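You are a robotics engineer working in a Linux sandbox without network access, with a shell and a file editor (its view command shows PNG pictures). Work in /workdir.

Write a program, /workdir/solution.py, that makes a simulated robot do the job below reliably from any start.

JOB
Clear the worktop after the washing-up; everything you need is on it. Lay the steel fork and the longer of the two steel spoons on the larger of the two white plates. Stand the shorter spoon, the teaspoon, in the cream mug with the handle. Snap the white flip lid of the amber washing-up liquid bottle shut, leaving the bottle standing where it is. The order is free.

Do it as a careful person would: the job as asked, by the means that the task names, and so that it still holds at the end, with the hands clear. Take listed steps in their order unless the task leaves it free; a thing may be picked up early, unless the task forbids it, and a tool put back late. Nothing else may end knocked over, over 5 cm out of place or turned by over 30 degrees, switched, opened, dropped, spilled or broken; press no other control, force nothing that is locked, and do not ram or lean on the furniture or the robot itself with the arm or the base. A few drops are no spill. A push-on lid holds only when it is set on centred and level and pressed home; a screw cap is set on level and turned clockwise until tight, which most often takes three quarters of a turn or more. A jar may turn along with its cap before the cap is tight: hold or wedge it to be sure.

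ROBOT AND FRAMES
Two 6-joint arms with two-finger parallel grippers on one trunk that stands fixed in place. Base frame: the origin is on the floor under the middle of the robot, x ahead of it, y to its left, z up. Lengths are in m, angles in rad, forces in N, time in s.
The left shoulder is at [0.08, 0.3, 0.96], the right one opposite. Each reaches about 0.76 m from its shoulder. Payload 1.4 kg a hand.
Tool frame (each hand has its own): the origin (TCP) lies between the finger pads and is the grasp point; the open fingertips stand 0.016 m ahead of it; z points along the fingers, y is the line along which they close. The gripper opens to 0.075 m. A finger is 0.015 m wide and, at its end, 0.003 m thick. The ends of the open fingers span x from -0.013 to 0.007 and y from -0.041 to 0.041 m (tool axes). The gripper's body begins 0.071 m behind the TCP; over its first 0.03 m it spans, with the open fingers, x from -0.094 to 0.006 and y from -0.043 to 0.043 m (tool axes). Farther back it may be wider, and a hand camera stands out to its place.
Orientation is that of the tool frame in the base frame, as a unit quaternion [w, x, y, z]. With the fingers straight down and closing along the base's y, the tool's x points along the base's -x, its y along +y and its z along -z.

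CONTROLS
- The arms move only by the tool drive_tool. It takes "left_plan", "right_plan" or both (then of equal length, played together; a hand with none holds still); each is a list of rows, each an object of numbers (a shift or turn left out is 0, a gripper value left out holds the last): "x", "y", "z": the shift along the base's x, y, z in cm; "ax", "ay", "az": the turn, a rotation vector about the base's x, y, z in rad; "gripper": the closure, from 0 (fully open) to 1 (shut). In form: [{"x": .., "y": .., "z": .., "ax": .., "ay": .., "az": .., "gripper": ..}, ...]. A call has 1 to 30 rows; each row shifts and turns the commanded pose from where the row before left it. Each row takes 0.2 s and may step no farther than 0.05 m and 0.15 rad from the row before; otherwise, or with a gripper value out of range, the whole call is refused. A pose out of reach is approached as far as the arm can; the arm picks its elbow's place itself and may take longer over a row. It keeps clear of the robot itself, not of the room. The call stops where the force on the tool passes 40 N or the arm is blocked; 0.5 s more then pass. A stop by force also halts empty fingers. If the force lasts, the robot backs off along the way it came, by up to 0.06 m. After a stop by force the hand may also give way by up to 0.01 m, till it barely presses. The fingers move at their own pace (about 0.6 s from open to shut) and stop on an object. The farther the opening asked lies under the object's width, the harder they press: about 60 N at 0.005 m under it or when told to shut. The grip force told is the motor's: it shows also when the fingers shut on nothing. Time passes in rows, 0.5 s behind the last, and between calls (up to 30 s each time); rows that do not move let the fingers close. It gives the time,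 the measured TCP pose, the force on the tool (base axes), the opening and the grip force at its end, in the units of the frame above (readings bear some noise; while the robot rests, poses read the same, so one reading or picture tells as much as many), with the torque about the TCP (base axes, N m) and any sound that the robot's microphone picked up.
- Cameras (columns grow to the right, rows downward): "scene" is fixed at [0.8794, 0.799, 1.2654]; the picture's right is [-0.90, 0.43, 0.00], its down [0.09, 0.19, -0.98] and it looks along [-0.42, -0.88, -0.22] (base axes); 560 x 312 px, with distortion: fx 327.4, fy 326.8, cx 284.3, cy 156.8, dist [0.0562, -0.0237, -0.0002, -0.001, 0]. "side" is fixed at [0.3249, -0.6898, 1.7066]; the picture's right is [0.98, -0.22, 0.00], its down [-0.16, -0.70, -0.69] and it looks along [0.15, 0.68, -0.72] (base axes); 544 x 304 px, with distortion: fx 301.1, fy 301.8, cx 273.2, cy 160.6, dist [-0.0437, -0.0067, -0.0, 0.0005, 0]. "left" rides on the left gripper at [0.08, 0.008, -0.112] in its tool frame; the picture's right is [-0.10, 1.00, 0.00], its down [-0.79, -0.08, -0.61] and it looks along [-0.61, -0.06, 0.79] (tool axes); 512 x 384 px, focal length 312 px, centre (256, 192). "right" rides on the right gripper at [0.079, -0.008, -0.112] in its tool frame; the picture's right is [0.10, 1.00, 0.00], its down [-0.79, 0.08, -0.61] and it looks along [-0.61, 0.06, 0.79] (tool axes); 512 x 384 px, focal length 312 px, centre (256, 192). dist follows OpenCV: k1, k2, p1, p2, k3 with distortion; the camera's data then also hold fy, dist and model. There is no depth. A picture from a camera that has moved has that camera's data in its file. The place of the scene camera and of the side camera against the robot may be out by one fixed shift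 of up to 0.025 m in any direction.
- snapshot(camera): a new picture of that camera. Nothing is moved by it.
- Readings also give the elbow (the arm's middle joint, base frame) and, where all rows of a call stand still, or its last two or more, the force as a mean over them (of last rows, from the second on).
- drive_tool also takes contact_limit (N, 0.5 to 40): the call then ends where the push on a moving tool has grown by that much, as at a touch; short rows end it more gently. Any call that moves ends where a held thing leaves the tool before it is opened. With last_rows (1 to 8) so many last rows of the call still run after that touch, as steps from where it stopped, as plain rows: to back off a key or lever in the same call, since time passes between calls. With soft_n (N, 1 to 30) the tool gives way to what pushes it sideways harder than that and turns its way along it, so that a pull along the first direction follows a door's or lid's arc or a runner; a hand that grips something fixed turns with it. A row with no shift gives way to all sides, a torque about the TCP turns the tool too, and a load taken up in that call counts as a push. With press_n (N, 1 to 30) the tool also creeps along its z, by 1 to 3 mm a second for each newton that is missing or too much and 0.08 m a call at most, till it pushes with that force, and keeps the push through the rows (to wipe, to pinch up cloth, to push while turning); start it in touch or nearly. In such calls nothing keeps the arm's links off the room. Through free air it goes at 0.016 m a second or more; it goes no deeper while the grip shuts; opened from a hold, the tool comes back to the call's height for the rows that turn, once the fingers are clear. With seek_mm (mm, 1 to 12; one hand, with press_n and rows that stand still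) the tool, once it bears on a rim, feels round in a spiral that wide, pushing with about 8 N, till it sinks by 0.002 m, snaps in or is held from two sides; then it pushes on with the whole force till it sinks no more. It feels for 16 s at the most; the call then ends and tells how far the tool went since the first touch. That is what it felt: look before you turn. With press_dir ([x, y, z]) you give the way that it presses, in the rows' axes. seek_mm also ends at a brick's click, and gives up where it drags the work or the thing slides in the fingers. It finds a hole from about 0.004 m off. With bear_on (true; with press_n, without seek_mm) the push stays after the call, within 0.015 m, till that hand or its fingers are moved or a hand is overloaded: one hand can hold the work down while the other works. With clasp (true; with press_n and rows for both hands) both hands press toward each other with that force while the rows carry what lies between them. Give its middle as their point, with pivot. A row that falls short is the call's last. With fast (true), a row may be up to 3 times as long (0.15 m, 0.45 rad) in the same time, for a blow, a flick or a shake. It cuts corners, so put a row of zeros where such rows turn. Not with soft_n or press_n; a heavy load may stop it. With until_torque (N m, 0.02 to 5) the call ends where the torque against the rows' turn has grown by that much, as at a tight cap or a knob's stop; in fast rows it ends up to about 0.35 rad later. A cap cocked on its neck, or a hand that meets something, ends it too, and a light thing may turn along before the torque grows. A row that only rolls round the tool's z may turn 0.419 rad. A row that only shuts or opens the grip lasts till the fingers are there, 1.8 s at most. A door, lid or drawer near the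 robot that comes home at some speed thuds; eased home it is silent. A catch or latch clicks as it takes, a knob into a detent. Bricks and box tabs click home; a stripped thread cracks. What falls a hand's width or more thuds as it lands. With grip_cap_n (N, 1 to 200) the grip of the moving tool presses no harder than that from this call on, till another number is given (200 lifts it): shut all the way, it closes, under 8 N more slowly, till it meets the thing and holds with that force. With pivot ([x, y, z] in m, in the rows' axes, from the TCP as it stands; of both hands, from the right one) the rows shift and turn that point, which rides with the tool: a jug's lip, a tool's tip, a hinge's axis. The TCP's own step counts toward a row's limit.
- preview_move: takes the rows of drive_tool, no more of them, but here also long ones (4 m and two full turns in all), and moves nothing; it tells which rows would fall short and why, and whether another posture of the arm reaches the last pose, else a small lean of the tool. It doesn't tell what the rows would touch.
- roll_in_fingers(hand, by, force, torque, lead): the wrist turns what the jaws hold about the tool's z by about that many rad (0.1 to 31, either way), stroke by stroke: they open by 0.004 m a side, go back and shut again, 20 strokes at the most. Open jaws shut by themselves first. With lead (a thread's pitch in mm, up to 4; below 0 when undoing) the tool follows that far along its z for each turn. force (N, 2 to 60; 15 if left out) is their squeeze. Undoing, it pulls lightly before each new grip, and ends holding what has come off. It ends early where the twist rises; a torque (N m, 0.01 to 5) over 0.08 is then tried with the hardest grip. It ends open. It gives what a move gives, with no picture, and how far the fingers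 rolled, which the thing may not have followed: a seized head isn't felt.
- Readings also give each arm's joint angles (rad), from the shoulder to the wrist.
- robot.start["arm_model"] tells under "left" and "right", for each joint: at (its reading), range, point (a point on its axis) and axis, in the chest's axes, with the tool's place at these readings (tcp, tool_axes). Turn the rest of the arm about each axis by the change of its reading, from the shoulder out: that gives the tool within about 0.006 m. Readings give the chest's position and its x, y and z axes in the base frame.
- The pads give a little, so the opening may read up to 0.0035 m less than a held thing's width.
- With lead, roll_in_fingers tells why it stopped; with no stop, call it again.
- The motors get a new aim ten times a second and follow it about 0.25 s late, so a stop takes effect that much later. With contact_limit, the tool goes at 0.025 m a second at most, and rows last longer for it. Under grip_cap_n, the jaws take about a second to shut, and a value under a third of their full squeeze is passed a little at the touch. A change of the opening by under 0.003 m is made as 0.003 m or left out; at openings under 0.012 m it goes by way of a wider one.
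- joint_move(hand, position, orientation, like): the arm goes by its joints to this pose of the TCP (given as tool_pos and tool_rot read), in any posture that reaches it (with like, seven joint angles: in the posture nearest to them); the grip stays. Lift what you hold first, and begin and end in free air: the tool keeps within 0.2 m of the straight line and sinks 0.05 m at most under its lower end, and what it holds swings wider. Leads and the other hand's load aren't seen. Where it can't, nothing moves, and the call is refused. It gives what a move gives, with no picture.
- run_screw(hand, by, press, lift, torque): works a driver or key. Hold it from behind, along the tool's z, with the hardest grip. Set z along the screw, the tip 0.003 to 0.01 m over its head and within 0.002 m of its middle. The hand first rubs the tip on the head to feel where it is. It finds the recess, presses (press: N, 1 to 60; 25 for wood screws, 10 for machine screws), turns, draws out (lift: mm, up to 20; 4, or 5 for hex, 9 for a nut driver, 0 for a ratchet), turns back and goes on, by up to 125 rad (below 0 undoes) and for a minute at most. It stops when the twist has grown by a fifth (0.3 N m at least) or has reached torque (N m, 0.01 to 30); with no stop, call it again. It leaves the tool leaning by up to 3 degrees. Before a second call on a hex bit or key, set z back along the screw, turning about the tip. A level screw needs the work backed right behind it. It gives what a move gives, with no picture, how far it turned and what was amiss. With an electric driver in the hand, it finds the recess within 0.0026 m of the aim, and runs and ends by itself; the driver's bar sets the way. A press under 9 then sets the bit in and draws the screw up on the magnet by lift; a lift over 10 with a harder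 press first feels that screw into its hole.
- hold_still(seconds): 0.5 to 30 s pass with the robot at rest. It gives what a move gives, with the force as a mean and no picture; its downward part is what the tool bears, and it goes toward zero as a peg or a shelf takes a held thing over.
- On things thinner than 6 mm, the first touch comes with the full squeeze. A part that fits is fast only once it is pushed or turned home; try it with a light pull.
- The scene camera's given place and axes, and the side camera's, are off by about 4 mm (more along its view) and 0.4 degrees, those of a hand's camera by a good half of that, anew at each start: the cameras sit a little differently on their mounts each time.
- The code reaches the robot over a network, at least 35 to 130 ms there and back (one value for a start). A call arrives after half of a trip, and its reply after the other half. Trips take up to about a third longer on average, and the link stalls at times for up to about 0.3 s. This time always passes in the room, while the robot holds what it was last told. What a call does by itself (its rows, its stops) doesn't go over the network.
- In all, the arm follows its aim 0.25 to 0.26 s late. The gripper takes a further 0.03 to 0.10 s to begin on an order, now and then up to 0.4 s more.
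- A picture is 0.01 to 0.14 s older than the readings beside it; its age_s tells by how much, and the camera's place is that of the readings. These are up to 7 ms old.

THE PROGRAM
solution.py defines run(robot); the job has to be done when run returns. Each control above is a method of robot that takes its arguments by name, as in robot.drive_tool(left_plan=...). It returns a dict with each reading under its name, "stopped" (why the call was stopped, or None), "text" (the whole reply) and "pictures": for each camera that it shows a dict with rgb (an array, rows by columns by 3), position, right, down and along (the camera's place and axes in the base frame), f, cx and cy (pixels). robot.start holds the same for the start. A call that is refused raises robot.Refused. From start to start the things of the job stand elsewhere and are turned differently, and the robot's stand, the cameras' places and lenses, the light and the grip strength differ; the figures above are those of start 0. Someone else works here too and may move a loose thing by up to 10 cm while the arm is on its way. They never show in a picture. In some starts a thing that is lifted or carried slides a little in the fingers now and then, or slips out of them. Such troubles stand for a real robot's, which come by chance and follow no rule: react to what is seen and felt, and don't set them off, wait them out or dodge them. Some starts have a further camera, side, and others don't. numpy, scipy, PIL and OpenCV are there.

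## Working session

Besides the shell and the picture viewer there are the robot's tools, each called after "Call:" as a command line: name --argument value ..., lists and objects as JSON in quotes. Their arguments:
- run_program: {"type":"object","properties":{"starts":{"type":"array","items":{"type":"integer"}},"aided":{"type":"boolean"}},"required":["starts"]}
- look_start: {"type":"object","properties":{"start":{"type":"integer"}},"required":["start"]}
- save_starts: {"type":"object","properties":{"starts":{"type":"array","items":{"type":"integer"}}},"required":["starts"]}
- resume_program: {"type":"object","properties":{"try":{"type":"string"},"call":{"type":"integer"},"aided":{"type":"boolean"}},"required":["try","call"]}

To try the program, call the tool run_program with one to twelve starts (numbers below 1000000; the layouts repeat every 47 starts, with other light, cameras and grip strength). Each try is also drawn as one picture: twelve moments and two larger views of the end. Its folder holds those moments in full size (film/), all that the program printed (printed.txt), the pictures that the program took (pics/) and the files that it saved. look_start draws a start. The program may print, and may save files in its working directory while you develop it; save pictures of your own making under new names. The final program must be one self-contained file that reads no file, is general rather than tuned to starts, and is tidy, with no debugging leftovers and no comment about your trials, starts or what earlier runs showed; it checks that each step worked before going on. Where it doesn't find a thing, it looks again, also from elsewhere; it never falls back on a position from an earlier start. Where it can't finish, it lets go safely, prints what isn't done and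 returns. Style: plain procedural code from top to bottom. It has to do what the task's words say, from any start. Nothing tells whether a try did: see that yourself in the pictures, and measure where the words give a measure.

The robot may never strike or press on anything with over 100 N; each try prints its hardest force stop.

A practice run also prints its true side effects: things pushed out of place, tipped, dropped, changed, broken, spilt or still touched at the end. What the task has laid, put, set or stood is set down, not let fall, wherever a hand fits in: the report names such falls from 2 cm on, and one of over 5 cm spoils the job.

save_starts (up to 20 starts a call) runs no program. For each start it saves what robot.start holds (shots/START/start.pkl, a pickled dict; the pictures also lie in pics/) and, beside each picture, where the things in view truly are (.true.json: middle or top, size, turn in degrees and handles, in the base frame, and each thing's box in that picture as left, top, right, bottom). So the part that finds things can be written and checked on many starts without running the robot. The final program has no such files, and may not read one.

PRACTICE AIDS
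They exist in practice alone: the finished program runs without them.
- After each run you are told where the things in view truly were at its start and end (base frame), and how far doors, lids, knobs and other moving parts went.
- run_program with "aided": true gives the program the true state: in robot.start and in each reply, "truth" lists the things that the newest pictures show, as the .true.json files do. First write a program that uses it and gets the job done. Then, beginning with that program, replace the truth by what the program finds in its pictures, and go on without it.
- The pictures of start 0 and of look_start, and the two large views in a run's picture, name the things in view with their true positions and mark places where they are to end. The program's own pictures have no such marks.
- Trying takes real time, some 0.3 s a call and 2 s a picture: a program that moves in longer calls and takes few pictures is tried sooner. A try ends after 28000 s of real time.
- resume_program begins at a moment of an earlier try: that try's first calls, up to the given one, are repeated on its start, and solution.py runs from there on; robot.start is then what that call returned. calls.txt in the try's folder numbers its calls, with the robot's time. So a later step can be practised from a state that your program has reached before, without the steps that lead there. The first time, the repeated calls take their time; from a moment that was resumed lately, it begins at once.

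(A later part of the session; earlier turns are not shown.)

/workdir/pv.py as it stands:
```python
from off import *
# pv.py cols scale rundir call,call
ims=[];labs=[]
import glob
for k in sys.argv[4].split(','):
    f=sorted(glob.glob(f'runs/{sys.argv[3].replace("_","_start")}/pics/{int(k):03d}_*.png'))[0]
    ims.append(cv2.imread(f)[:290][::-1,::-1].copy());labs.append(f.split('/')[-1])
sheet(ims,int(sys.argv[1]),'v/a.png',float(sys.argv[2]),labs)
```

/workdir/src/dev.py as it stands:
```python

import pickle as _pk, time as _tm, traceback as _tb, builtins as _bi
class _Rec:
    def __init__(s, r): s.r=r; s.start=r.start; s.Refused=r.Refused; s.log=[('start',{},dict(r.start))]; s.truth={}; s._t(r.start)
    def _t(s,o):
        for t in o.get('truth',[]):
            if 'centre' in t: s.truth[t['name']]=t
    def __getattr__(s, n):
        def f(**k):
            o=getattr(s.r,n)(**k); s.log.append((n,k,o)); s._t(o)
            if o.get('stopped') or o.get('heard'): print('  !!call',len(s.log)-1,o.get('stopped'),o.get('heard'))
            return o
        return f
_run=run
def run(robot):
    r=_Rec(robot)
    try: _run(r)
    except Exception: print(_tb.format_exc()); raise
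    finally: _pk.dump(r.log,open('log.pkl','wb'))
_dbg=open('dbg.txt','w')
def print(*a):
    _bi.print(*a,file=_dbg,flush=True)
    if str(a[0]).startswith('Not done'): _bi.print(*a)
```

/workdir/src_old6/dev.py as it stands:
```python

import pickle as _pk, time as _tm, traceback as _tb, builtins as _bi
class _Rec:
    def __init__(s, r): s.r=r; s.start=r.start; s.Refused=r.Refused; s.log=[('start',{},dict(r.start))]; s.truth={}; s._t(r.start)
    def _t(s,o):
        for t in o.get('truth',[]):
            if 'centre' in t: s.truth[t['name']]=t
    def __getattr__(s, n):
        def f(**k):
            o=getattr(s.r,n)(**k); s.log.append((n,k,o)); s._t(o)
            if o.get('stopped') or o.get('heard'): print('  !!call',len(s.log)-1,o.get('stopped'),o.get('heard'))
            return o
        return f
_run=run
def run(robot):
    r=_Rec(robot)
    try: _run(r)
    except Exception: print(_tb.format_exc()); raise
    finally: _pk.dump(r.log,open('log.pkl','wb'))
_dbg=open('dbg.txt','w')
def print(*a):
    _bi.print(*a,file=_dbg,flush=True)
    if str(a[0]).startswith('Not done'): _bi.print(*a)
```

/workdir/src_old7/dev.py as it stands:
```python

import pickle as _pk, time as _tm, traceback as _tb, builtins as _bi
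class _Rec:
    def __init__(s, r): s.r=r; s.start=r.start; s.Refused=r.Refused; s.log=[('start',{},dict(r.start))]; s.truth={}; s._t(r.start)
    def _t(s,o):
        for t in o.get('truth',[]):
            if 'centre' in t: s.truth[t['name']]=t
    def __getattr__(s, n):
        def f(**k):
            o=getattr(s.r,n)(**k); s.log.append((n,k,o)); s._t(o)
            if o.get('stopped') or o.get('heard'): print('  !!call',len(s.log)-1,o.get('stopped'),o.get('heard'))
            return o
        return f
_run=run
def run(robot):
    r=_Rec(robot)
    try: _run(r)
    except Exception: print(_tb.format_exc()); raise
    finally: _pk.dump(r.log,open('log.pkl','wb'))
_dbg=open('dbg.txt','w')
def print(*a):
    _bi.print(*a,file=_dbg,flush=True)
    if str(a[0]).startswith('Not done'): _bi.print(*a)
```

Call:
run_program --starts '[42,43,44,45,46]'

```text
start 42: the program ran to its end; ended at 334 s after 176 calls; force stops 0; side effects: none; picture: runs/038_start42/film.png
truly, at the start (base frame, m): fork middle [0.567, 0.355, 0.911], turned -83.0 degrees; dinner plate middle [0.5, 0.067, 0.912], turned -90.0 degrees; spoon middle [0.441, 0.292, 0.909], turned 141.0 degrees; teaspoon middle [0.484, -0.19, 0.907], turned -149.0 degrees; mug top [0.502, -0.325, 0.907], turned -83.0 degrees; flip lid of the washing-up liquid middle [0.703, -0.025, 1.113], turned to 70.0 degrees (shut 0.0, open 150.0); mug middle [0.504, -0.343, 0.947], turned -83.0 degrees; spray bottle middle [0.5, 0.503, 1.035], turned -90.0 degrees; middle cupboard drawer middle [0.675, -0.27, 0.777], slid to 0.0 (shut 0.0, open 0.665); top drawer unit drawer middle [0.675, 0.29, 0.777], slid to 0.0 (shut 0.0, open 0.665); spray bottle trigger middle [0.5, 0.539, 1.125], turned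 to -0.0 degrees (shut 0.0, open 20.0); side plate middle [0.71, 0.455, 0.91], turned -90.0 degrees; sponge middle [0.71, 0.14, 0.916]; second drawer unit drawer middle [0.675, 0.29, 0.633], slid to 0.0 (shut 0.0, open 0.665)
truly, at the end (base frame, m): fork middle [0.516, 0.05, 0.923], turned -149.0 degrees; dinner plate middle [0.5, 0.067, 0.912], turned -90.0 degrees; spoon middle [0.509, 0.098, 0.921], turned -163.0 degrees; teaspoon middle [0.514, -0.336, 0.968], turned 139.0 degrees; mug top [0.502, -0.325, 0.907], turned -83.0 degrees; flip lid of the washing-up liquid middle [0.691, -0.034, 1.101], turned to -0.0 degrees (shut 0.0, open 150.0); spray bottle middle [0.5, 0.503, 1.035], turned -90.0 degrees; spray bottle trigger middle [0.5, 0.539, 1.125], turned to -0.0 degrees (shut 0.0, open 20.0); mug middle [0.504, -0.343, 0.947], turned -83.0 degrees
truly, parts that move: flip lid of the washing-up liquid turns from 0 (shut) to 150 (open) degrees: 70 at the start, -0 to 71.9 on the way, -0 at the end; middle cupboard drawer slides from 0 (shut) to 665 (open) mm: 0 at the start, 0 to 0 on the way, 0 at the end; top drawer unit drawer slides from 0 (shut) to 665 (open) mm: 0 at the start, 0 to 0 on the way, 0 at the end; spray bottle trigger turns from 0 (shut) to 20 (open) degrees: -0 at the start, -0 to -0 on the way, -0 at the end; second drawer unit drawer slides from 0 (shut) to 665 (open) mm: 0 at the start, 0 to 0 on the way, 0 at the end; tank lid turns from 0 (shut) to 160 (open) degrees: 141.2 at the start, 141.2 to 141.2 on the way, 141.2 at the end
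Done: lid shut
Done: fork on the plate
Done: spoon on the plate
Done: teaspoon in the mug

start 43: the program ran to its end; ended at 358 s after 187 calls; force stops 0; side effects: none; picture: runs/038_start43/film.png
truly, at the start (base frame, m): fork middle [0.525, 0.201, 0.911], turned -90.0 degrees; dinner plate middle [0.5, -0.033, 0.912], turned -90.0 degrees; spoon middle [0.42, 0.233, 0.909], turned 62.0 degrees; teaspoon middle [0.542, -0.249, 0.907], turned 21.0 degrees; mug top [0.449, -0.471, 0.907], turned 160.0 degrees; flip lid of the washing-up liquid middle [0.734, -0.065, 1.113], turned to 70.0 degrees (shut 0.0, open 150.0); mug middle [0.432, -0.465, 0.947], turned 160.0 degrees; spray bottle middle [0.5, 0.403, 1.035], turned -90.0 degrees; spray bottle trigger middle [0.5, 0.439, 1.125], turned to -0.0 degrees (shut 0.0, open 20.0); middle cupboard drawer middle [0.675, -0.37, 0.777], slid to 0.0 (shut 0.0, open 0.665); top drawer unit drawer middle [0.675, 0.19, 0.777], slid to 0.0 (shut 0.0, open 0.665); side plate middle [0.71, 0.355, 0.91], turned -90.0 degrees
truly, at the end (base frame, m): fork middle [0.498, -0.006, 0.923], turned -166.0 degrees; dinner plate middle [0.5, -0.033, 0.912], turned -90.0 degrees; spoon middle [0.503, -0.054, 0.924], turned -4.0 degrees; teaspoon middle [0.467, -0.457, 0.972], turned -144.0 degrees; mug top [0.449, -0.471, 0.907], turned 160.0 degrees; flip lid of the washing-up liquid middle [0.749, -0.062, 1.101], turned to -0.0 degrees (shut 0.0, open 150.0); mug middle [0.432, -0.465, 0.947], turned 160.0 degrees; spray bottle middle [0.5, 0.403, 1.035], turned -90.0 degrees; spray bottle trigger middle [0.5, 0.439, 1.125], turned to -0.0 degrees (shut 0.0, open 20.0)
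truly, parts that move: flip lid of the washing-up liquid turns from 0 (shut) to 150 (open) degrees: 70 at the start, -0 to 70 on the way, -0 at the end; spray bottle trigger turns from 0 (shut) to 20 (open) degrees: -0 at the start, -0 to -0 on the way, -0 at the end; middle cupboard drawer slides from 0 (shut) to 665 (open) mm: 0 at the start, 0 to 0 on the way, 0 at the end; top drawer unit drawer slides from 0 (shut) to 665 (open) mm: 0 at the start, 0 to 0 on the way, 0 at the end; second drawer unit drawer slides from 0 (shut) to 665 (open) mm: 0 at the start, 0 to 0 on the way, 0 at the end
Done: lid shut
Done: fork on the plate
Done: spoon on the plate
Done: teaspoon in the mug

start 44: the program ran to its end; ended at 364 s after 194 calls; force stops 0; side effects: none; picture: runs/038_start44/film.png
truly, at the start (base frame, m): fork middle [0.625, 0.335, 0.911], turned -154.0 degrees; dinner plate middle [0.5, 0.117, 0.912], turned -90.0 degrees; spoon middle [0.386, 0.405, 0.909], turned 80.0 degrees; teaspoon middle [0.436, -0.128, 0.907], turned 109.0 degrees; mug top [0.579, -0.278, 0.907], turned -146.0 degrees; flip lid of the washing-up liquid middle [0.736, 0.096, 1.113], turned to 70.0 degrees (shut 0.0, open 150.0); mug middle [0.564, -0.288, 0.947], turned -146.0 degrees; spray bottle middle [0.5, 0.553, 1.035], turned -90.0 degrees; top drawer unit drawer middle [0.675, 0.34, 0.777], slid to 0.0 (shut 0.0, open 0.665); middle cupboard drawer middle [0.675, -0.22, 0.777], slid to 0.0 (shut 0.0, open 0.665); sponge middle [0.71, 0.19, 0.916]; spray bottle trigger middle [0.5, 0.589, 1.125], turned to -0.0 degrees (shut 0.0, open 20.0); second drawer unit drawer middle [0.675, 0.34, 0.633], slid to 0.0 (shut 0.0, open 0.665)
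truly, at the end (base frame, m): fork middle [0.507, 0.099, 0.923], turned -165.0 degrees; dinner plate middle [0.5, 0.117, 0.912], turned -90.0 degrees; spoon middle [0.484, 0.139, 0.921], turned 11.0 degrees; teaspoon middle [0.59, -0.295, 0.97], turned 128.0 degrees; mug top [0.579, -0.278, 0.907], turned -146.0 degrees; flip lid of the washing-up liquid middle [0.73, 0.082, 1.101], turned to -0.0 degrees (shut 0.0, open 150.0); spray bottle middle [0.5, 0.553, 1.035], turned -90.0 degrees; spray bottle trigger middle [0.5, 0.589, 1.125], turned to -0.0 degrees (shut 0.0, open 20.0); mug middle [0.564, -0.288, 0.947], turned -146.0 degrees
truly, parts that move: flip lid of the washing-up liquid turns from 0 (shut) to 150 (open) degrees: 70 at the start, -0 to 70 on the way, -0 at the end; top drawer unit drawer slides from 0 (shut) to 665 (open) mm: 0 at the start, 0 to 0 on the way, 0 at the end; middle cupboard drawer slides from 0 (shut) to 665 (open) mm: 0 at the start, 0 to 0 on the way, 0 at the end; spray bottle trigger turns from 0 (shut) to 20 (open) degrees: -0 at the start, -0 to -0 on the way, -0 at the end; second drawer unit drawer slides from 0 (shut) to 665 (open) mm: 0 at the start, 0 to 0 on the way, 0 at the end; tank lid turns from 0 (shut) to 160 (open) degrees: 141.2 at the start, 141.2 to 141.2 on the way, 141.2 at the end
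Done: lid shut
Done: fork on the plate
Done: spoon on the plate
Done: teaspoon in the mug

start 45: the program ran to its end; ended at 327 s after 180 calls; force stops 0; side effects: none; picture: runs/038_start45/film.png
truly, at the start (base frame, m): fork middle [0.51, 0.134, 0.911], turned -12.0 degrees; dinner plate middle [0.398, -0.091, 0.912], turned 89.0 degrees; spoon middle [0.354, 0.24, 0.909], turned 102.0 degrees; teaspoon middle [0.491, -0.34, 0.907], turned 178.0 degrees; mug top [0.44, -0.475, 0.907], turned -177.0 degrees; flip lid of the washing-up liquid middle [0.708, -0.145, 1.113], turned to 70.0 degrees (shut 0.0, open 150.0); spray bottle middle [0.45, 0.353, 1.035], turned -90.0 degrees; spray bottle trigger middle [0.45, 0.389, 1.125], turned to -0.0 degrees (shut 0.0, open 20.0); mug middle [0.422, -0.476, 0.947], turned -177.0 degrees; side plate middle [0.66, 0.305, 0.91], turned -90.0 degrees; top drawer unit drawer middle [0.625, 0.14, 0.777], slid to 0.0 (shut 0.0, open 0.665)
truly, at the end (base frame, m): fork middle [0.416, -0.075, 0.923], turned -60.0 degrees; dinner plate middle [0.398, -0.091, 0.912], turned 89.0 degrees; spoon middle [0.385, -0.111, 0.921], turned 121.0 degrees; teaspoon middle [0.444, -0.491, 0.968], turned 119.0 degrees; mug top [0.44, -0.475, 0.907], turned -177.0 degrees; flip lid of the washing-up liquid middle [0.693, -0.143, 1.101], turned to -0.0 degrees (shut 0.0, open 150.0); spray bottle trigger middle [0.45, 0.389, 1.125], turned to -0.0 degrees (shut 0.0, open 20.0); spray bottle middle [0.45, 0.353, 1.035], turned -90.0 degrees; mug middle [0.422, -0.476, 0.947], turned -177.0 degrees
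truly, parts that move: flip lid of the washing-up liquid turns from 0 (shut) to 150 (open) degrees: 70 at the start, -0 to 71 on the way, -0 at the end; spray bottle trigger turns from 0 (shut) to 20 (open) degrees: -0 at the start, -0 to -0 on the way, -0 at the end; top drawer unit drawer slides from 0 (shut) to 665 (open) mm: 0 at the start, 0 to 0 on the way, 0 at the end; middle cupboard drawer slides from 0 (shut) to 665 (open) mm: 0 at the start, 0 to 0 on the way, 0 at the end; tank lid turns from 0 (shut) to 160 (open) degrees: 141.2 at the start, 141.2 to 141.2 on the way, 141.2 at the end
Done: lid shut
Done: fork on the plate
Done: spoon on the plate
Done: teaspoon in the mug

start 46: the program ran to its end; ended at 1271 s after 542 calls; force stops 0; side effects: none; picture: runs/038_start46/film.png
truly, at the start (base frame, m): fork middle [0.572, 0.267, 0.911], turned -87.0 degrees; dinner plate middle [0.5, -0.033, 0.912], turned -90.0 degrees; spoon middle [0.411, 0.201, 0.909], turned 137.0 degrees; teaspoon middle [0.507, -0.298, 0.907], turned 37.0 degrees; mug top [0.517, -0.473, 0.907], turned 121.0 degrees; flip lid of the washing-up liquid middle [0.741, -0.154, 1.113], turned to 70.0 degrees (shut 0.0, open 150.0); mug middle [0.508, -0.458, 0.947], turned 121.0 degrees; spray bottle middle [0.5, 0.403, 1.035], turned -90.0 degrees; spray bottle trigger middle [0.5, 0.439, 1.125], turned to -0.0 degrees (shut 0.0, open 20.0); middle cupboard drawer middle [0.675, -0.37, 0.777], slid to 0.0 (shut 0.0, open 0.665); top drawer unit drawer middle [0.675, 0.19, 0.777], slid to 0.0 (shut 0.0, open 0.665); side plate middle [0.71, 0.355, 0.91], turned -90.0 degrees
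truly, at the end (base frame, m): fork middle [0.585, 0.351, 0.911], turned -59.0 degrees; dinner plate middle [0.5, -0.033, 0.912], turned -90.0 degrees; spoon middle [0.483, -0.051, 0.921], turned 103.0 degrees; teaspoon middle [0.534, -0.455, 0.972], turned -138.0 degrees; mug top [0.517, -0.473, 0.907], turned 121.0 degrees; flip lid of the washing-up liquid middle [0.743, -0.139, 1.101], turned to -0.0 degrees (shut 0.0, open 150.0); spray bottle middle [0.5, 0.403, 1.035], turned -90.0 degrees; spray bottle trigger middle [0.5, 0.439, 1.125], turned to -0.0 degrees (shut 0.0, open 20.0); mug middle [0.508, -0.458, 0.947], turned 121.0 degrees
truly, parts that move: flip lid of the washing-up liquid turns from 0 (shut) to 150 (open) degrees: 70 at the start, -0 to 70 on the way, -0 at the end; spray bottle trigger turns from 0 (shut) to 20 (open) degrees: -0 at the start, -0 to -0 on the way, -0 at the end; middle cupboard drawer slides from 0 (shut) to 665 (open) mm: 0 at the start, 0 to 0 on the way, 0 at the end; top drawer unit drawer slides from 0 (shut) to 665 (open) mm: 0 at the start, 0 to 0 on the way, 0 at the end; second drawer unit drawer slides from 0 (shut) to 665 (open) mm: 0 at the start, 0 to 0 on the way, 0 at the end; tank lid turns from 0 (shut) to 160 (open) degrees: 141.2 at the start, 141.2 to 141.2 on the way, 141.2 at the end
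Done: lid shut
Not done: fork on the plate
Done: spoon on the plate
Done: teaspoon in the mug
```

View /workdir/runs/038_start46/film.png

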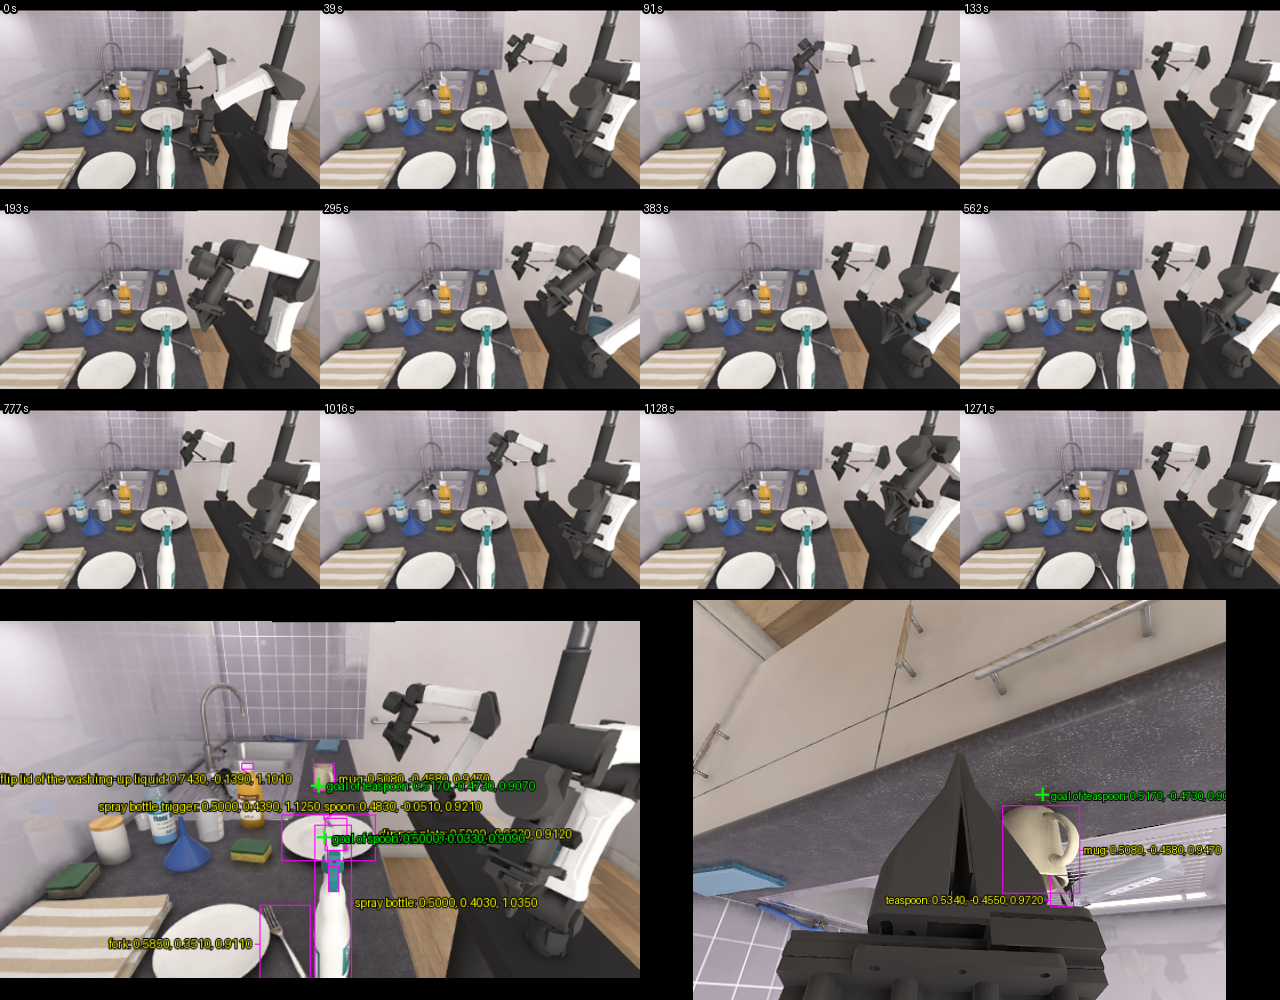

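```bash
cd /workdir; ls runs/038_start46/pics | grep png | sed 's/.png//' | tr '\n' ' ' | cut -c1-900; echo; grep -v "drive_tool$\|snapshot$" runs/03[78]_*/calls.txt | cut -c1-170 | head -30
```

```text
000_left 000_right 000_scene 000_side 007_left 010_left 012_left 014_left 017_left 019_left 024_right 026_right 029_right 031_right 033_right 036_right 042_left 044_left 049_right 052_right 056_right 080_left 083_left 088_right 090_right 096_left 103_left 110_left 112_left 115_left 117_left 120_left 124_left 126_left 128_left 130_left 132_left 135_left 139_right 141_right 143_right 146_right 148_right 150_right 154_left 156_left 158_left 163_left 166_left 168_left 171_left 173_left 178_left 181_left 190_left 192_left 194_left 196_left 199_left 202_left 204_left 206_left 208_left 210_left 213_left 217_right 219_right 221_right 223_right 225_right 227_right 230_right 232_right 234_right 236_right 238_right 243_left 245_left 247_left 249_left 251_left 253_left 257_right 259_right 262_right 264_right 266_right 268_right 272_left 274_left 276_left 278_left 280_left 284_left 286_left 288_left 
```

```bash
cd /workdir && python pv.py 4 0.75 038_46 096,103,110,115,120,130,158,163,168,171,173,178,181,190,192,194 && echo ok
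```

```text
ok
```

View /workdir/v/a.png

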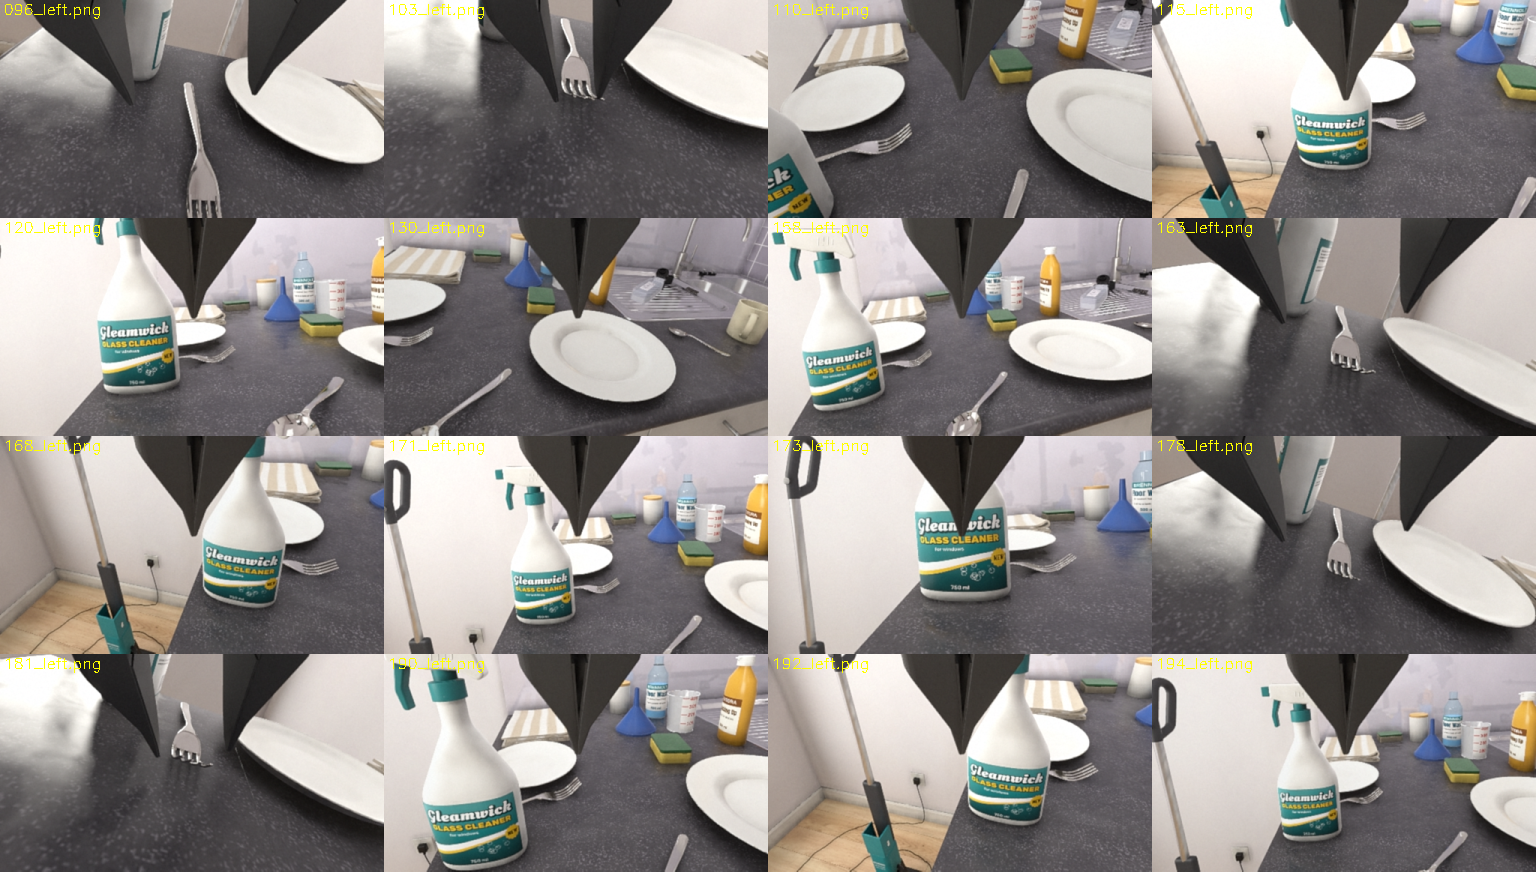

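```bash
cd /workdir && ls && wc -l src/* solution.py && cmp solution.py final_v2.py && echo same && cat mk.sh
```

```text
__pycache__
anom.py
ba0.py
ba1.py
ba2.py
ba3.py
d1.txt
d2.txt
d3.txt
debug_v2.py
dry.py
e60.py
e61.py
e62.py
e63.py
ed.py
exp1.py
exp2.py
final_v1.py
final_v2.py
fm.py
kin.py
mk.sh
mugs.pkl
off.py
ov.py
ov2.py
ov3.py
pics
probe.py
pv.py
runs
sheet.py
shots
solution.py
src
src_old1
src_old2
src_old3
src_old4
src_old5
src_old6
src_old7
start0
summ.py
t1.py
t10.py
t11.py
t12.py
t13.py
t14.py
t15.py
t16.py
t17.py
t18.py
t19.py
t2.py
t20.py
t21.py
t22.py
t23.py
t24.py
t25.py
t26.py
t27.py
t28.py
t29.py
t3.py
t30.py
t31.py
t32.py
t33.py
t34.py
t35.py
t36.py
t37.py
t38.py
t39.py
t4.py
t40.py
t41.py
t42.py
t43.py
t44.py
t45.py
t46.py
t47.py
t48.py
t49.py
t5.py
t50.py
t51.py
t52.py
t53.py
t54.py
t55.py
t6.py
t7.py
t8.py
t9.py
v
view.py
    30 src/dbg.py
    23 src/dev.py
   292 src/p1_arm.py
   227 src/p2_views.py
   125 src/p3_solids.py
   220 src/p4_cutlery.py
   153 src/p5_ways.py
   127 src/p6_things.py
   310 src/p7_handling.py
   150 src/p8_lid.py
    44 src/p9_run.py
    22 src/x_flip.py
     5 src/x_head.py
    37 src/x_lid.py
     7 src/x_nolid.py
    39 src/x_pick.py
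    27 src/x_survey.py
  1626 solution.py
  3464 total
same
#!/bin/sh
# ./mk.sh [x files]: debug build; ./mk.sh final: tidy build
cd /workdir
if [ "$1" = final ]; then cat src/p*.py | grep -v '#DBG' > solution.py; else cat src/p*.py src/dbg.py "$@" src/dev.py > solution.py; fi
python -m py_compile solution.py; python -m pyflakes solution.py 2>/dev/null | head
```

```bash
cd /workdir && cat src/p5_ways* src/p6_things*
```

```text
# ---------------------------------------------------------------- keeping clear of things

# Balls that cover the hand: x, y and z in the tool's frame, and the radius.
FINGER_BALLS = np.array([[0.001, 0.001, 0.01, 0.005], [-0.003, 0.0, -0.002, 0.009],
                         [-0.01, 0.001, -0.02, 0.016], [-0.008, 0.008, -0.046, 0.02],
                         [-0.04, 0.004, -0.046, 0.02], [-0.074, 0.002, -0.048, 0.018]])
HAND_BALLS = np.array([[x, y, -0.078, 0.022] for x in (-0.012, -0.044, -0.076) for y in (-0.03, 0.03)]
                      + [[-0.044, 0, -0.125, 0.034], [-0.044, 0, -0.166, 0.04],
                         [0.085, 0, -0.118, 0.025], [0.04, 0, -0.115, 0.014]])
LINK_RADIUS = 0.044
# Upright posts and tubes that cover each thing: x and y in its own frame, height of the top,
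# outer and inner radius.
POSTS = {"plate": [[0, 0, PLATE_RIM, PLATE_RADIUS, 0.09]], "mug": [[0, 0, MUG_RIM, MUG_RADIUS, 0.034]],
         "bottle": [[0, 0, 0.17, 0.04, 0], [0, 0, 0.235, 0.022, 0]],
         "spray": [[-0.036, 0, 0.135, 0.022, 0], [-0.016, 0, 0.16, 0.028, 0], [0, 0, 0.175, 0.03, 0],
                   [0.016, 0, 0.16, 0.028, 0], [0.036, 0, 0.135, 0.022, 0], [-0.053, 0, 0.27, 0.015, 0],
                   [-0.028, 0, 0.27, 0.017, 0], [0, 0, 0.27, 0.023, 0], [0.029, 0, 0.262, 0.015, 0]],
         **{name: [[x, 0, z + 0.001, y, 0] for x, y, z in outline(profile)[::2, 1]]
            for name, profile in PROFILES.items()}}


def piece_frame(poses):
    """Frames of pieces at poses without roll."""
    x, y, facing, lift, slope = np.moveaxis(poses[..., :5], -1, 0)
    axes = turn(facing[..., None] * UP) @ turn(slope[..., None] * [0, -1.0, 0])
    return frame(np.stack([x, y, TOP + lift], -1), axes)


def pose_under(piece):
    """The flat pose under a piece's frame."""
    return np.r_[piece[:2, 3], heading(piece[:3, 0]), 0, 0, 0]


def post_gaps(job, points, skip):
    """Distance of each point from the nearest of all known things but some."""
    gaps = np.full(points.shape[:-1], 1.0)
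    for name, thing in job["things"].items():
        own = np.array(POSTS[name])
        near = norm(points[..., :2] - thing["pose"][:2]) < 0.25
        near &= (points[..., 2] < TOP + own[:, 2].max() + 0.12) & (name not in skip)
        handle = [[*place, 0.018, 0] for place in thing.get("handle", [])]
        posts = np.array([*np.column_stack([laid_at(own[:, :3], thing["pose"]), own[:, 3:]]), *handle])
        away = points[near][:, None] - posts[:, :3]
        out = norm(away[..., :2])
        aside = out - np.clip(out, posts[:, 4], posts[:, 3])
        gaps[near] = np.minimum(gaps[near], np.hypot(aside, np.maximum(away[..., 2], 0)).min(-1))
    return gaps


def clearance(job, hand, joints, width, skip=(), load=None):
    """Least gap that an arm leaves to the worktop and to things; its load, a piece's name and frame
    in the hand, needs only a share of that. To work on the skipped things, the fingertips may come down."""
    fingers = (FINGER_BALLS + [0, width / 2, 0, 0])[:, None] * [[1, 1, 1, 1], [1, -1, 1, 1]]
    balls = np.vstack([fingers.reshape(-1, 4), HAND_BALLS])
    tools, points = true_tool(job, hand, joints), forward(job["arms"][hand], joints)[2]
    links = np.concatenate([np.linspace(points[..., 2, :], points[..., 3, :], 5, axis=-2),
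                            points[..., 4:5, :]], -2)
    centres = np.concatenate([carried(tools, balls[:, :3]), links], -2)
    radii = np.r_[balls[:, 3], [LINK_RADIUS] * 6]
    gaps = [post_gaps(job, centres, skip) - radii, (centres[..., 2] - TOP - radii)[..., 6 * bool(skip):]]
    if load:
        profile = PROFILES[load[0]]
        spine = carried(tools @ load[1], profile * [1, 0, 1])
        free = np.minimum(post_gaps(job, spine, skip), spine[..., 2] - TOP) - 0.6 * profile[:, 1]
        gaps.append(free / (0.8 if load[0] == "teaspoon" else 0.5))
    return np.concatenate(gaps, -1).min(-1)


def strain(job, hand, tools, *body):
    """How near each tool frame is to the arm's limits and to things; infinite where too near."""
    joints, slack = joints_for(job, hand, tools)
    costs, within = np.full(slack.shape, np.inf), slack > 0.04
    if within.any():
        gaps = in_batches(lambda some: clearance(job, hand, some, *body), joints[within])
        costs[within] = np.where(gaps > 0.004, 0.03 / slack[within] + 0.012 / (gaps + 1e-9), np.inf)
    return costs + np.exp((ELBOW_STRETCHED - joints[..., 2]) / 0.04)


def station(job, hand, swing, reach, height, tilt, twist=0.0):
    """Tool frames by swing away from the robot's middle, reach, height over the worktop, tilt and
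    twist of the fingers, the angles in degrees."""
    swing, reach, height, tilt, twist = np.broadcast_arrays(swing, reach, height, tilt, twist)
    ahead = SIDE[hand] * np.radians(swing)
    place = reach[..., None] * level(ahead) + (TOP + height[..., None]) * UP
    twisted = turn(-SIDE[hand] * np.radians(twist)[..., None] * UP)
    return frame(job["arms"][hand]["points"][0] * [1, 1, 0] + place,
                 tool_axes(ahead, np.radians(tilt)) @ twisted)


def fall_risk(job, points):
    """How bad a fall from each point would be: the worse, the higher it is and the farther from the
    middle of the free strip between the front edge and the sink."""
    drop = np.maximum(points[..., 2] - TOP, 0)
    inside = np.clip(0.14 - np.abs(points[..., 0] - job["front"] - 0.14), -0.03, 0.12)
    return 2.5 * drop + np.exp(-inside / (0.03 + 0.6 * drop))


def travel(job, hand, tool, load=None):
    """Go to a tool frame through free air, by a detour if need be; tell whether it got there.
    A load is carried low and well over the worktop."""
    first, last = job["arms"][hand]["aim"], joints_for(job, hand, tool)[0]
    swing, reach, height = combinations(np.arange(-55, 40, 15), [0.2, 0.3, 0.42], [0.12, 0.2, 0.28])
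    detours = np.column_stack(combinations([0, -0.14, -0.07, 0.05, 0.1], [0, -0.08, 0.08],
                                           [0, 0.015, 0.03, 0.06, 0.12]))
    vias, slack = joints_for(job, hand, np.concatenate([
        frame(detours) @ true_tool(job, hand, 0.5 * (first + last)),
        station(job, hand, swing, reach, height, 280 * height - 18)]))
    vias[:, 5] = 0.5 * (first[5] + last[5])
    vias = np.vstack([0.5 * (first + last), vias[slack > 0.04]])
    paths = np.concatenate([np.linspace(first, vias, 25, axis=1), np.linspace(vias, last, 25, axis=1)], 1)
    gaps = clearance(job, hand, paths, job["now"][hand + "_width"], (), load)
    dangers = (np.maximum(0.035 - gaps, 0) / 0.025) ** 2
    if load:
        risks = fall_risk(job, parts(true_tool(job, hand, paths) @ load[1])[0])
        dangers += 0.5 * risks + 300 * np.maximum(0.026 - gaps, 0)
    costs = (norm(np.gradient(paths, axis=1)) * (1 + 20 * dangers)).sum(-1)
    costs[gaps.min(-1) < min(0.005, gaps[0, 0] - 0.002)] = np.inf
    return np.isfinite(costs.min()) and follow(job, hand, paths[costs.argmin()], 0.02 if load else 0.03)


def park(job, hand):
    """Take a hand out of the way, clear of the worktop."""
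    rest = station(job, hand, 35, 0.2, 0.15, 20)
    if norm(parts(tool_now(job, hand) - rest)[0]) > 0.03:
        travel(job, hand, rest)


def make_way(job, hand):
    park(job, "right" if hand == "left" else "left")


def look_at(job, hand, points, others=(), load=None, from_above=5):
    """Take a picture that shows the points well, from another place than the other views."""
    arm = job["arms"][hand]
    bearing = SIDE[hand] * np.degrees(heading(points.mean(0) - arm["points"][0]))
    swing, reach, height, tilt = combinations(
        np.clip(bearing + np.arange(-24, 25, 8), -50, 35), np.arange(0.2, 0.58, 0.06),
        np.arange(0.1, 0.33, 0.035), np.arange(0, 85, 8))
    tools = station(job, hand, swing, reach, height, tilt)
    mounted = dict(job["views"][0], place=arm["camera"], axes=arm["camera_axes"])
    width = job["now"][hand + "_width"]
    free = cv2.blur(free_of_fingers(arm, mounted, width), (31, 31), borderType=cv2.BORDER_CONSTANT)
    shown = sample(free, project(mounted, carried(np.linalg.inv(tools), points))).mean(-1) / 255
    eyes = carried(tools, arm["camera"][None])[:, 0]
    sight = eyes - points.mean(0)
    costs = 6 * (1 - shown) + 3 * np.maximum(norm(sight), 0.22) - from_above * sight[:, 2] / norm(sight)
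    for view in others:
        costs += 1.5 * np.exp(-(norm(eyes - view["place"]) / 0.08) ** 2)
    costs += strain(job, hand, tools, width, (), load)
    travel(job, hand, tools[costs.argmin()], load)
    return look(job, hand)


# ---------------------------------------------------------------- knowing where things are

# Stations from which each hand looks the worktop over.
SURVEY = np.array([(22, 0.22, 0.165, 16, 0), (-6, 0.22, 0.165, 16, 0), (-34, 0.25, 0.175, 18, 0),
                   (-36, 0.29, 0.22, 33, 25), (-10, 0.25, 0.22, 33, 0), (18, 0.26, 0.22, 33, -20)])
SURVEY_SHIFTS = np.array([(0, 0, 0, 0, 0), (12, 0.04, 0, 4, 0), (-10, 0.06, 0.01, 5, 0)])
ANYWHERE = np.zeros(6), 2.0
SOLIDS = ("plate", "mug", "bottle", "spray")


def note(job, name, views, near, reach):
    """Search the views for a thing near a pose, note its pose and tell whether it was found."""
    if name in PROFILES:
        pose, score = find_piece(job, views, name, near, reach)
    elif name == "spray":
        pose, score = find_spray(views)
    else:
        pose, score = find_solid(views, name, near, reach)
    dbg_note(job, name, pose, score, len(views))  #DBG
    if score < (0.48 if name in PROFILES else 0.22):
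        return False
    job["things"][name] = {"pose": pose, "views": list(views)}
    if name == "mug":
        job["things"][name]["handle"] = find_mug_handle(views, pose)
    return True


def note_pieces(job, views):
    """Find the missing cutlery in the views, the clearest piece first, and look closer at an unclear
    one. A short piece's outline also fits on a longer piece, so it counts a little less."""
    missing = [name for name in job["to do"] if name in PROFILES and name not in job["things"]]
    while missing:
        found = {name: find_piece(job, views, name, *ANYWHERE) for name in missing}
        name = max(missing, key=lambda each: found[each][1] * PROFILES[each][-1, 0] ** 0.5)
        missing.remove(name)
        pose, score = found[name]
        dbg_note(job, name, pose, score, len(views))  #DBG
        if score > 0.55:
            job["things"][name] = {"pose": pose, "views": list(views)}
        elif score > 0.15:
            find_again(job, nearer_hand(job, pose), name, pose)


def survey(job, wanted):
    """Look the whole worktop over with both hands, again from elsewhere while wanted things are missing."""
    first = len(job["views"])
    for change in SURVEY_SHIFTS:
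        for hand in HANDS:
            make_way(job, hand)
            set_width(job, hand, 0)
            for settings in SURVEY + change:
                travel(job, hand, station(job, hand, *settings))
                look(job, hand)
        views = job["views"][first:]
        map_worktop(job, views)
        for name in SOLIDS:
            if name not in job["things"]:
                note(job, name, views, *ANYWHERE)
        note_pieces(job, views)
        if job["things"].keys() >= wanted:
            return True
    return False


def landmarks(name, pose):
    """Points that a view of the whole thing, with its outline, shows."""
    if name in PROFILES:
        return laid_at(outline(PROFILES[name])[::2, 0], pose)
    angle, height, radius = np.transpose(SILHOUETTES[name][2])[:3]
    return laid_at(1.13 * radius[:, None] * level(np.radians(angle + 180) - pose[2]) + height[:, None] * UP, pose)


def confirm(job, name, view, needed=0.15):
    """Tell whether a new view agrees with a thing's noted place, and if so refine its pose.
    A view that shows less than the needed share of that place does not."""
    thing = job["things"][name]
    views, pose = thing["views"] + [view], thing["pose"]
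    if name in PROFILES:
        pose = refine_piece(job, views, name, pose[None])[0][0]
        score = edge_support([view], laid_at(outline(PROFILES[name]), pose), 1.5).mean()
    else:
        pose = refine_solid(views, name, pose[None], True)[0][0]
        score = silhouette_scores([view], name, pose[None], 0.018 if name == "plate" else 0.005, True)[0]
    seen = sample(view["free"], project(view, landmarks(name, pose))).mean() / 255
    dbg_confirm(job, name, pose, thing["pose"], seen, score)  #DBG
    if seen < 0.15:
        return seen >= needed
    if score > 0.3 * seen:
        thing.update(pose=pose, views=views)
    return score > 0.3 * seen


def still_there(job, hand, name):
    """Look from close by whether a thing is still at its place. Such a picture shows little, so it does
    not count against a place that was doubted before and then borne out by a fuller look."""
    place = job["things"][name]["pose"][:2]
    if confirm(job, name, look(job, hand), 0):
        return True
    job["doubted"].append(place)
    return (norm(job["doubted"] - place) < 0.015).sum() > 1


def find_again(job, hand, name, near, load=None):
    """Search for a thing round a pose, with ever more views, and tell whether it was found."""
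    job["things"].pop(name, None)
    views, around = [], level(np.linspace(0, 2 * np.pi, 12, endpoint=False))
    for attempt in range(5):
        views.append(look_at(job, hand, np.r_[near[:2], TOP] + (0.09 + 0.02 * attempt) * around, views, load))
        if attempt >= 2 and note(job, name, views, near, 0.22):
            return True
    return False


def check_place(job, hand, name, load=None):
    """Look at a thing afresh, and search for it if it has been moved."""
    pose = job["things"][name]["pose"]
    view = look_at(job, hand, landmarks(name, pose), load=load)
    return confirm(job, name, view) or find_again(job, hand, name, pose, load)


def nearer_hand(job, place):
    """The hand on a place's side of the worktop, with the other one out of its way."""
    hand = "left" if place[1] > 0 else "right"
    make_way(job, hand)
    return hand
```

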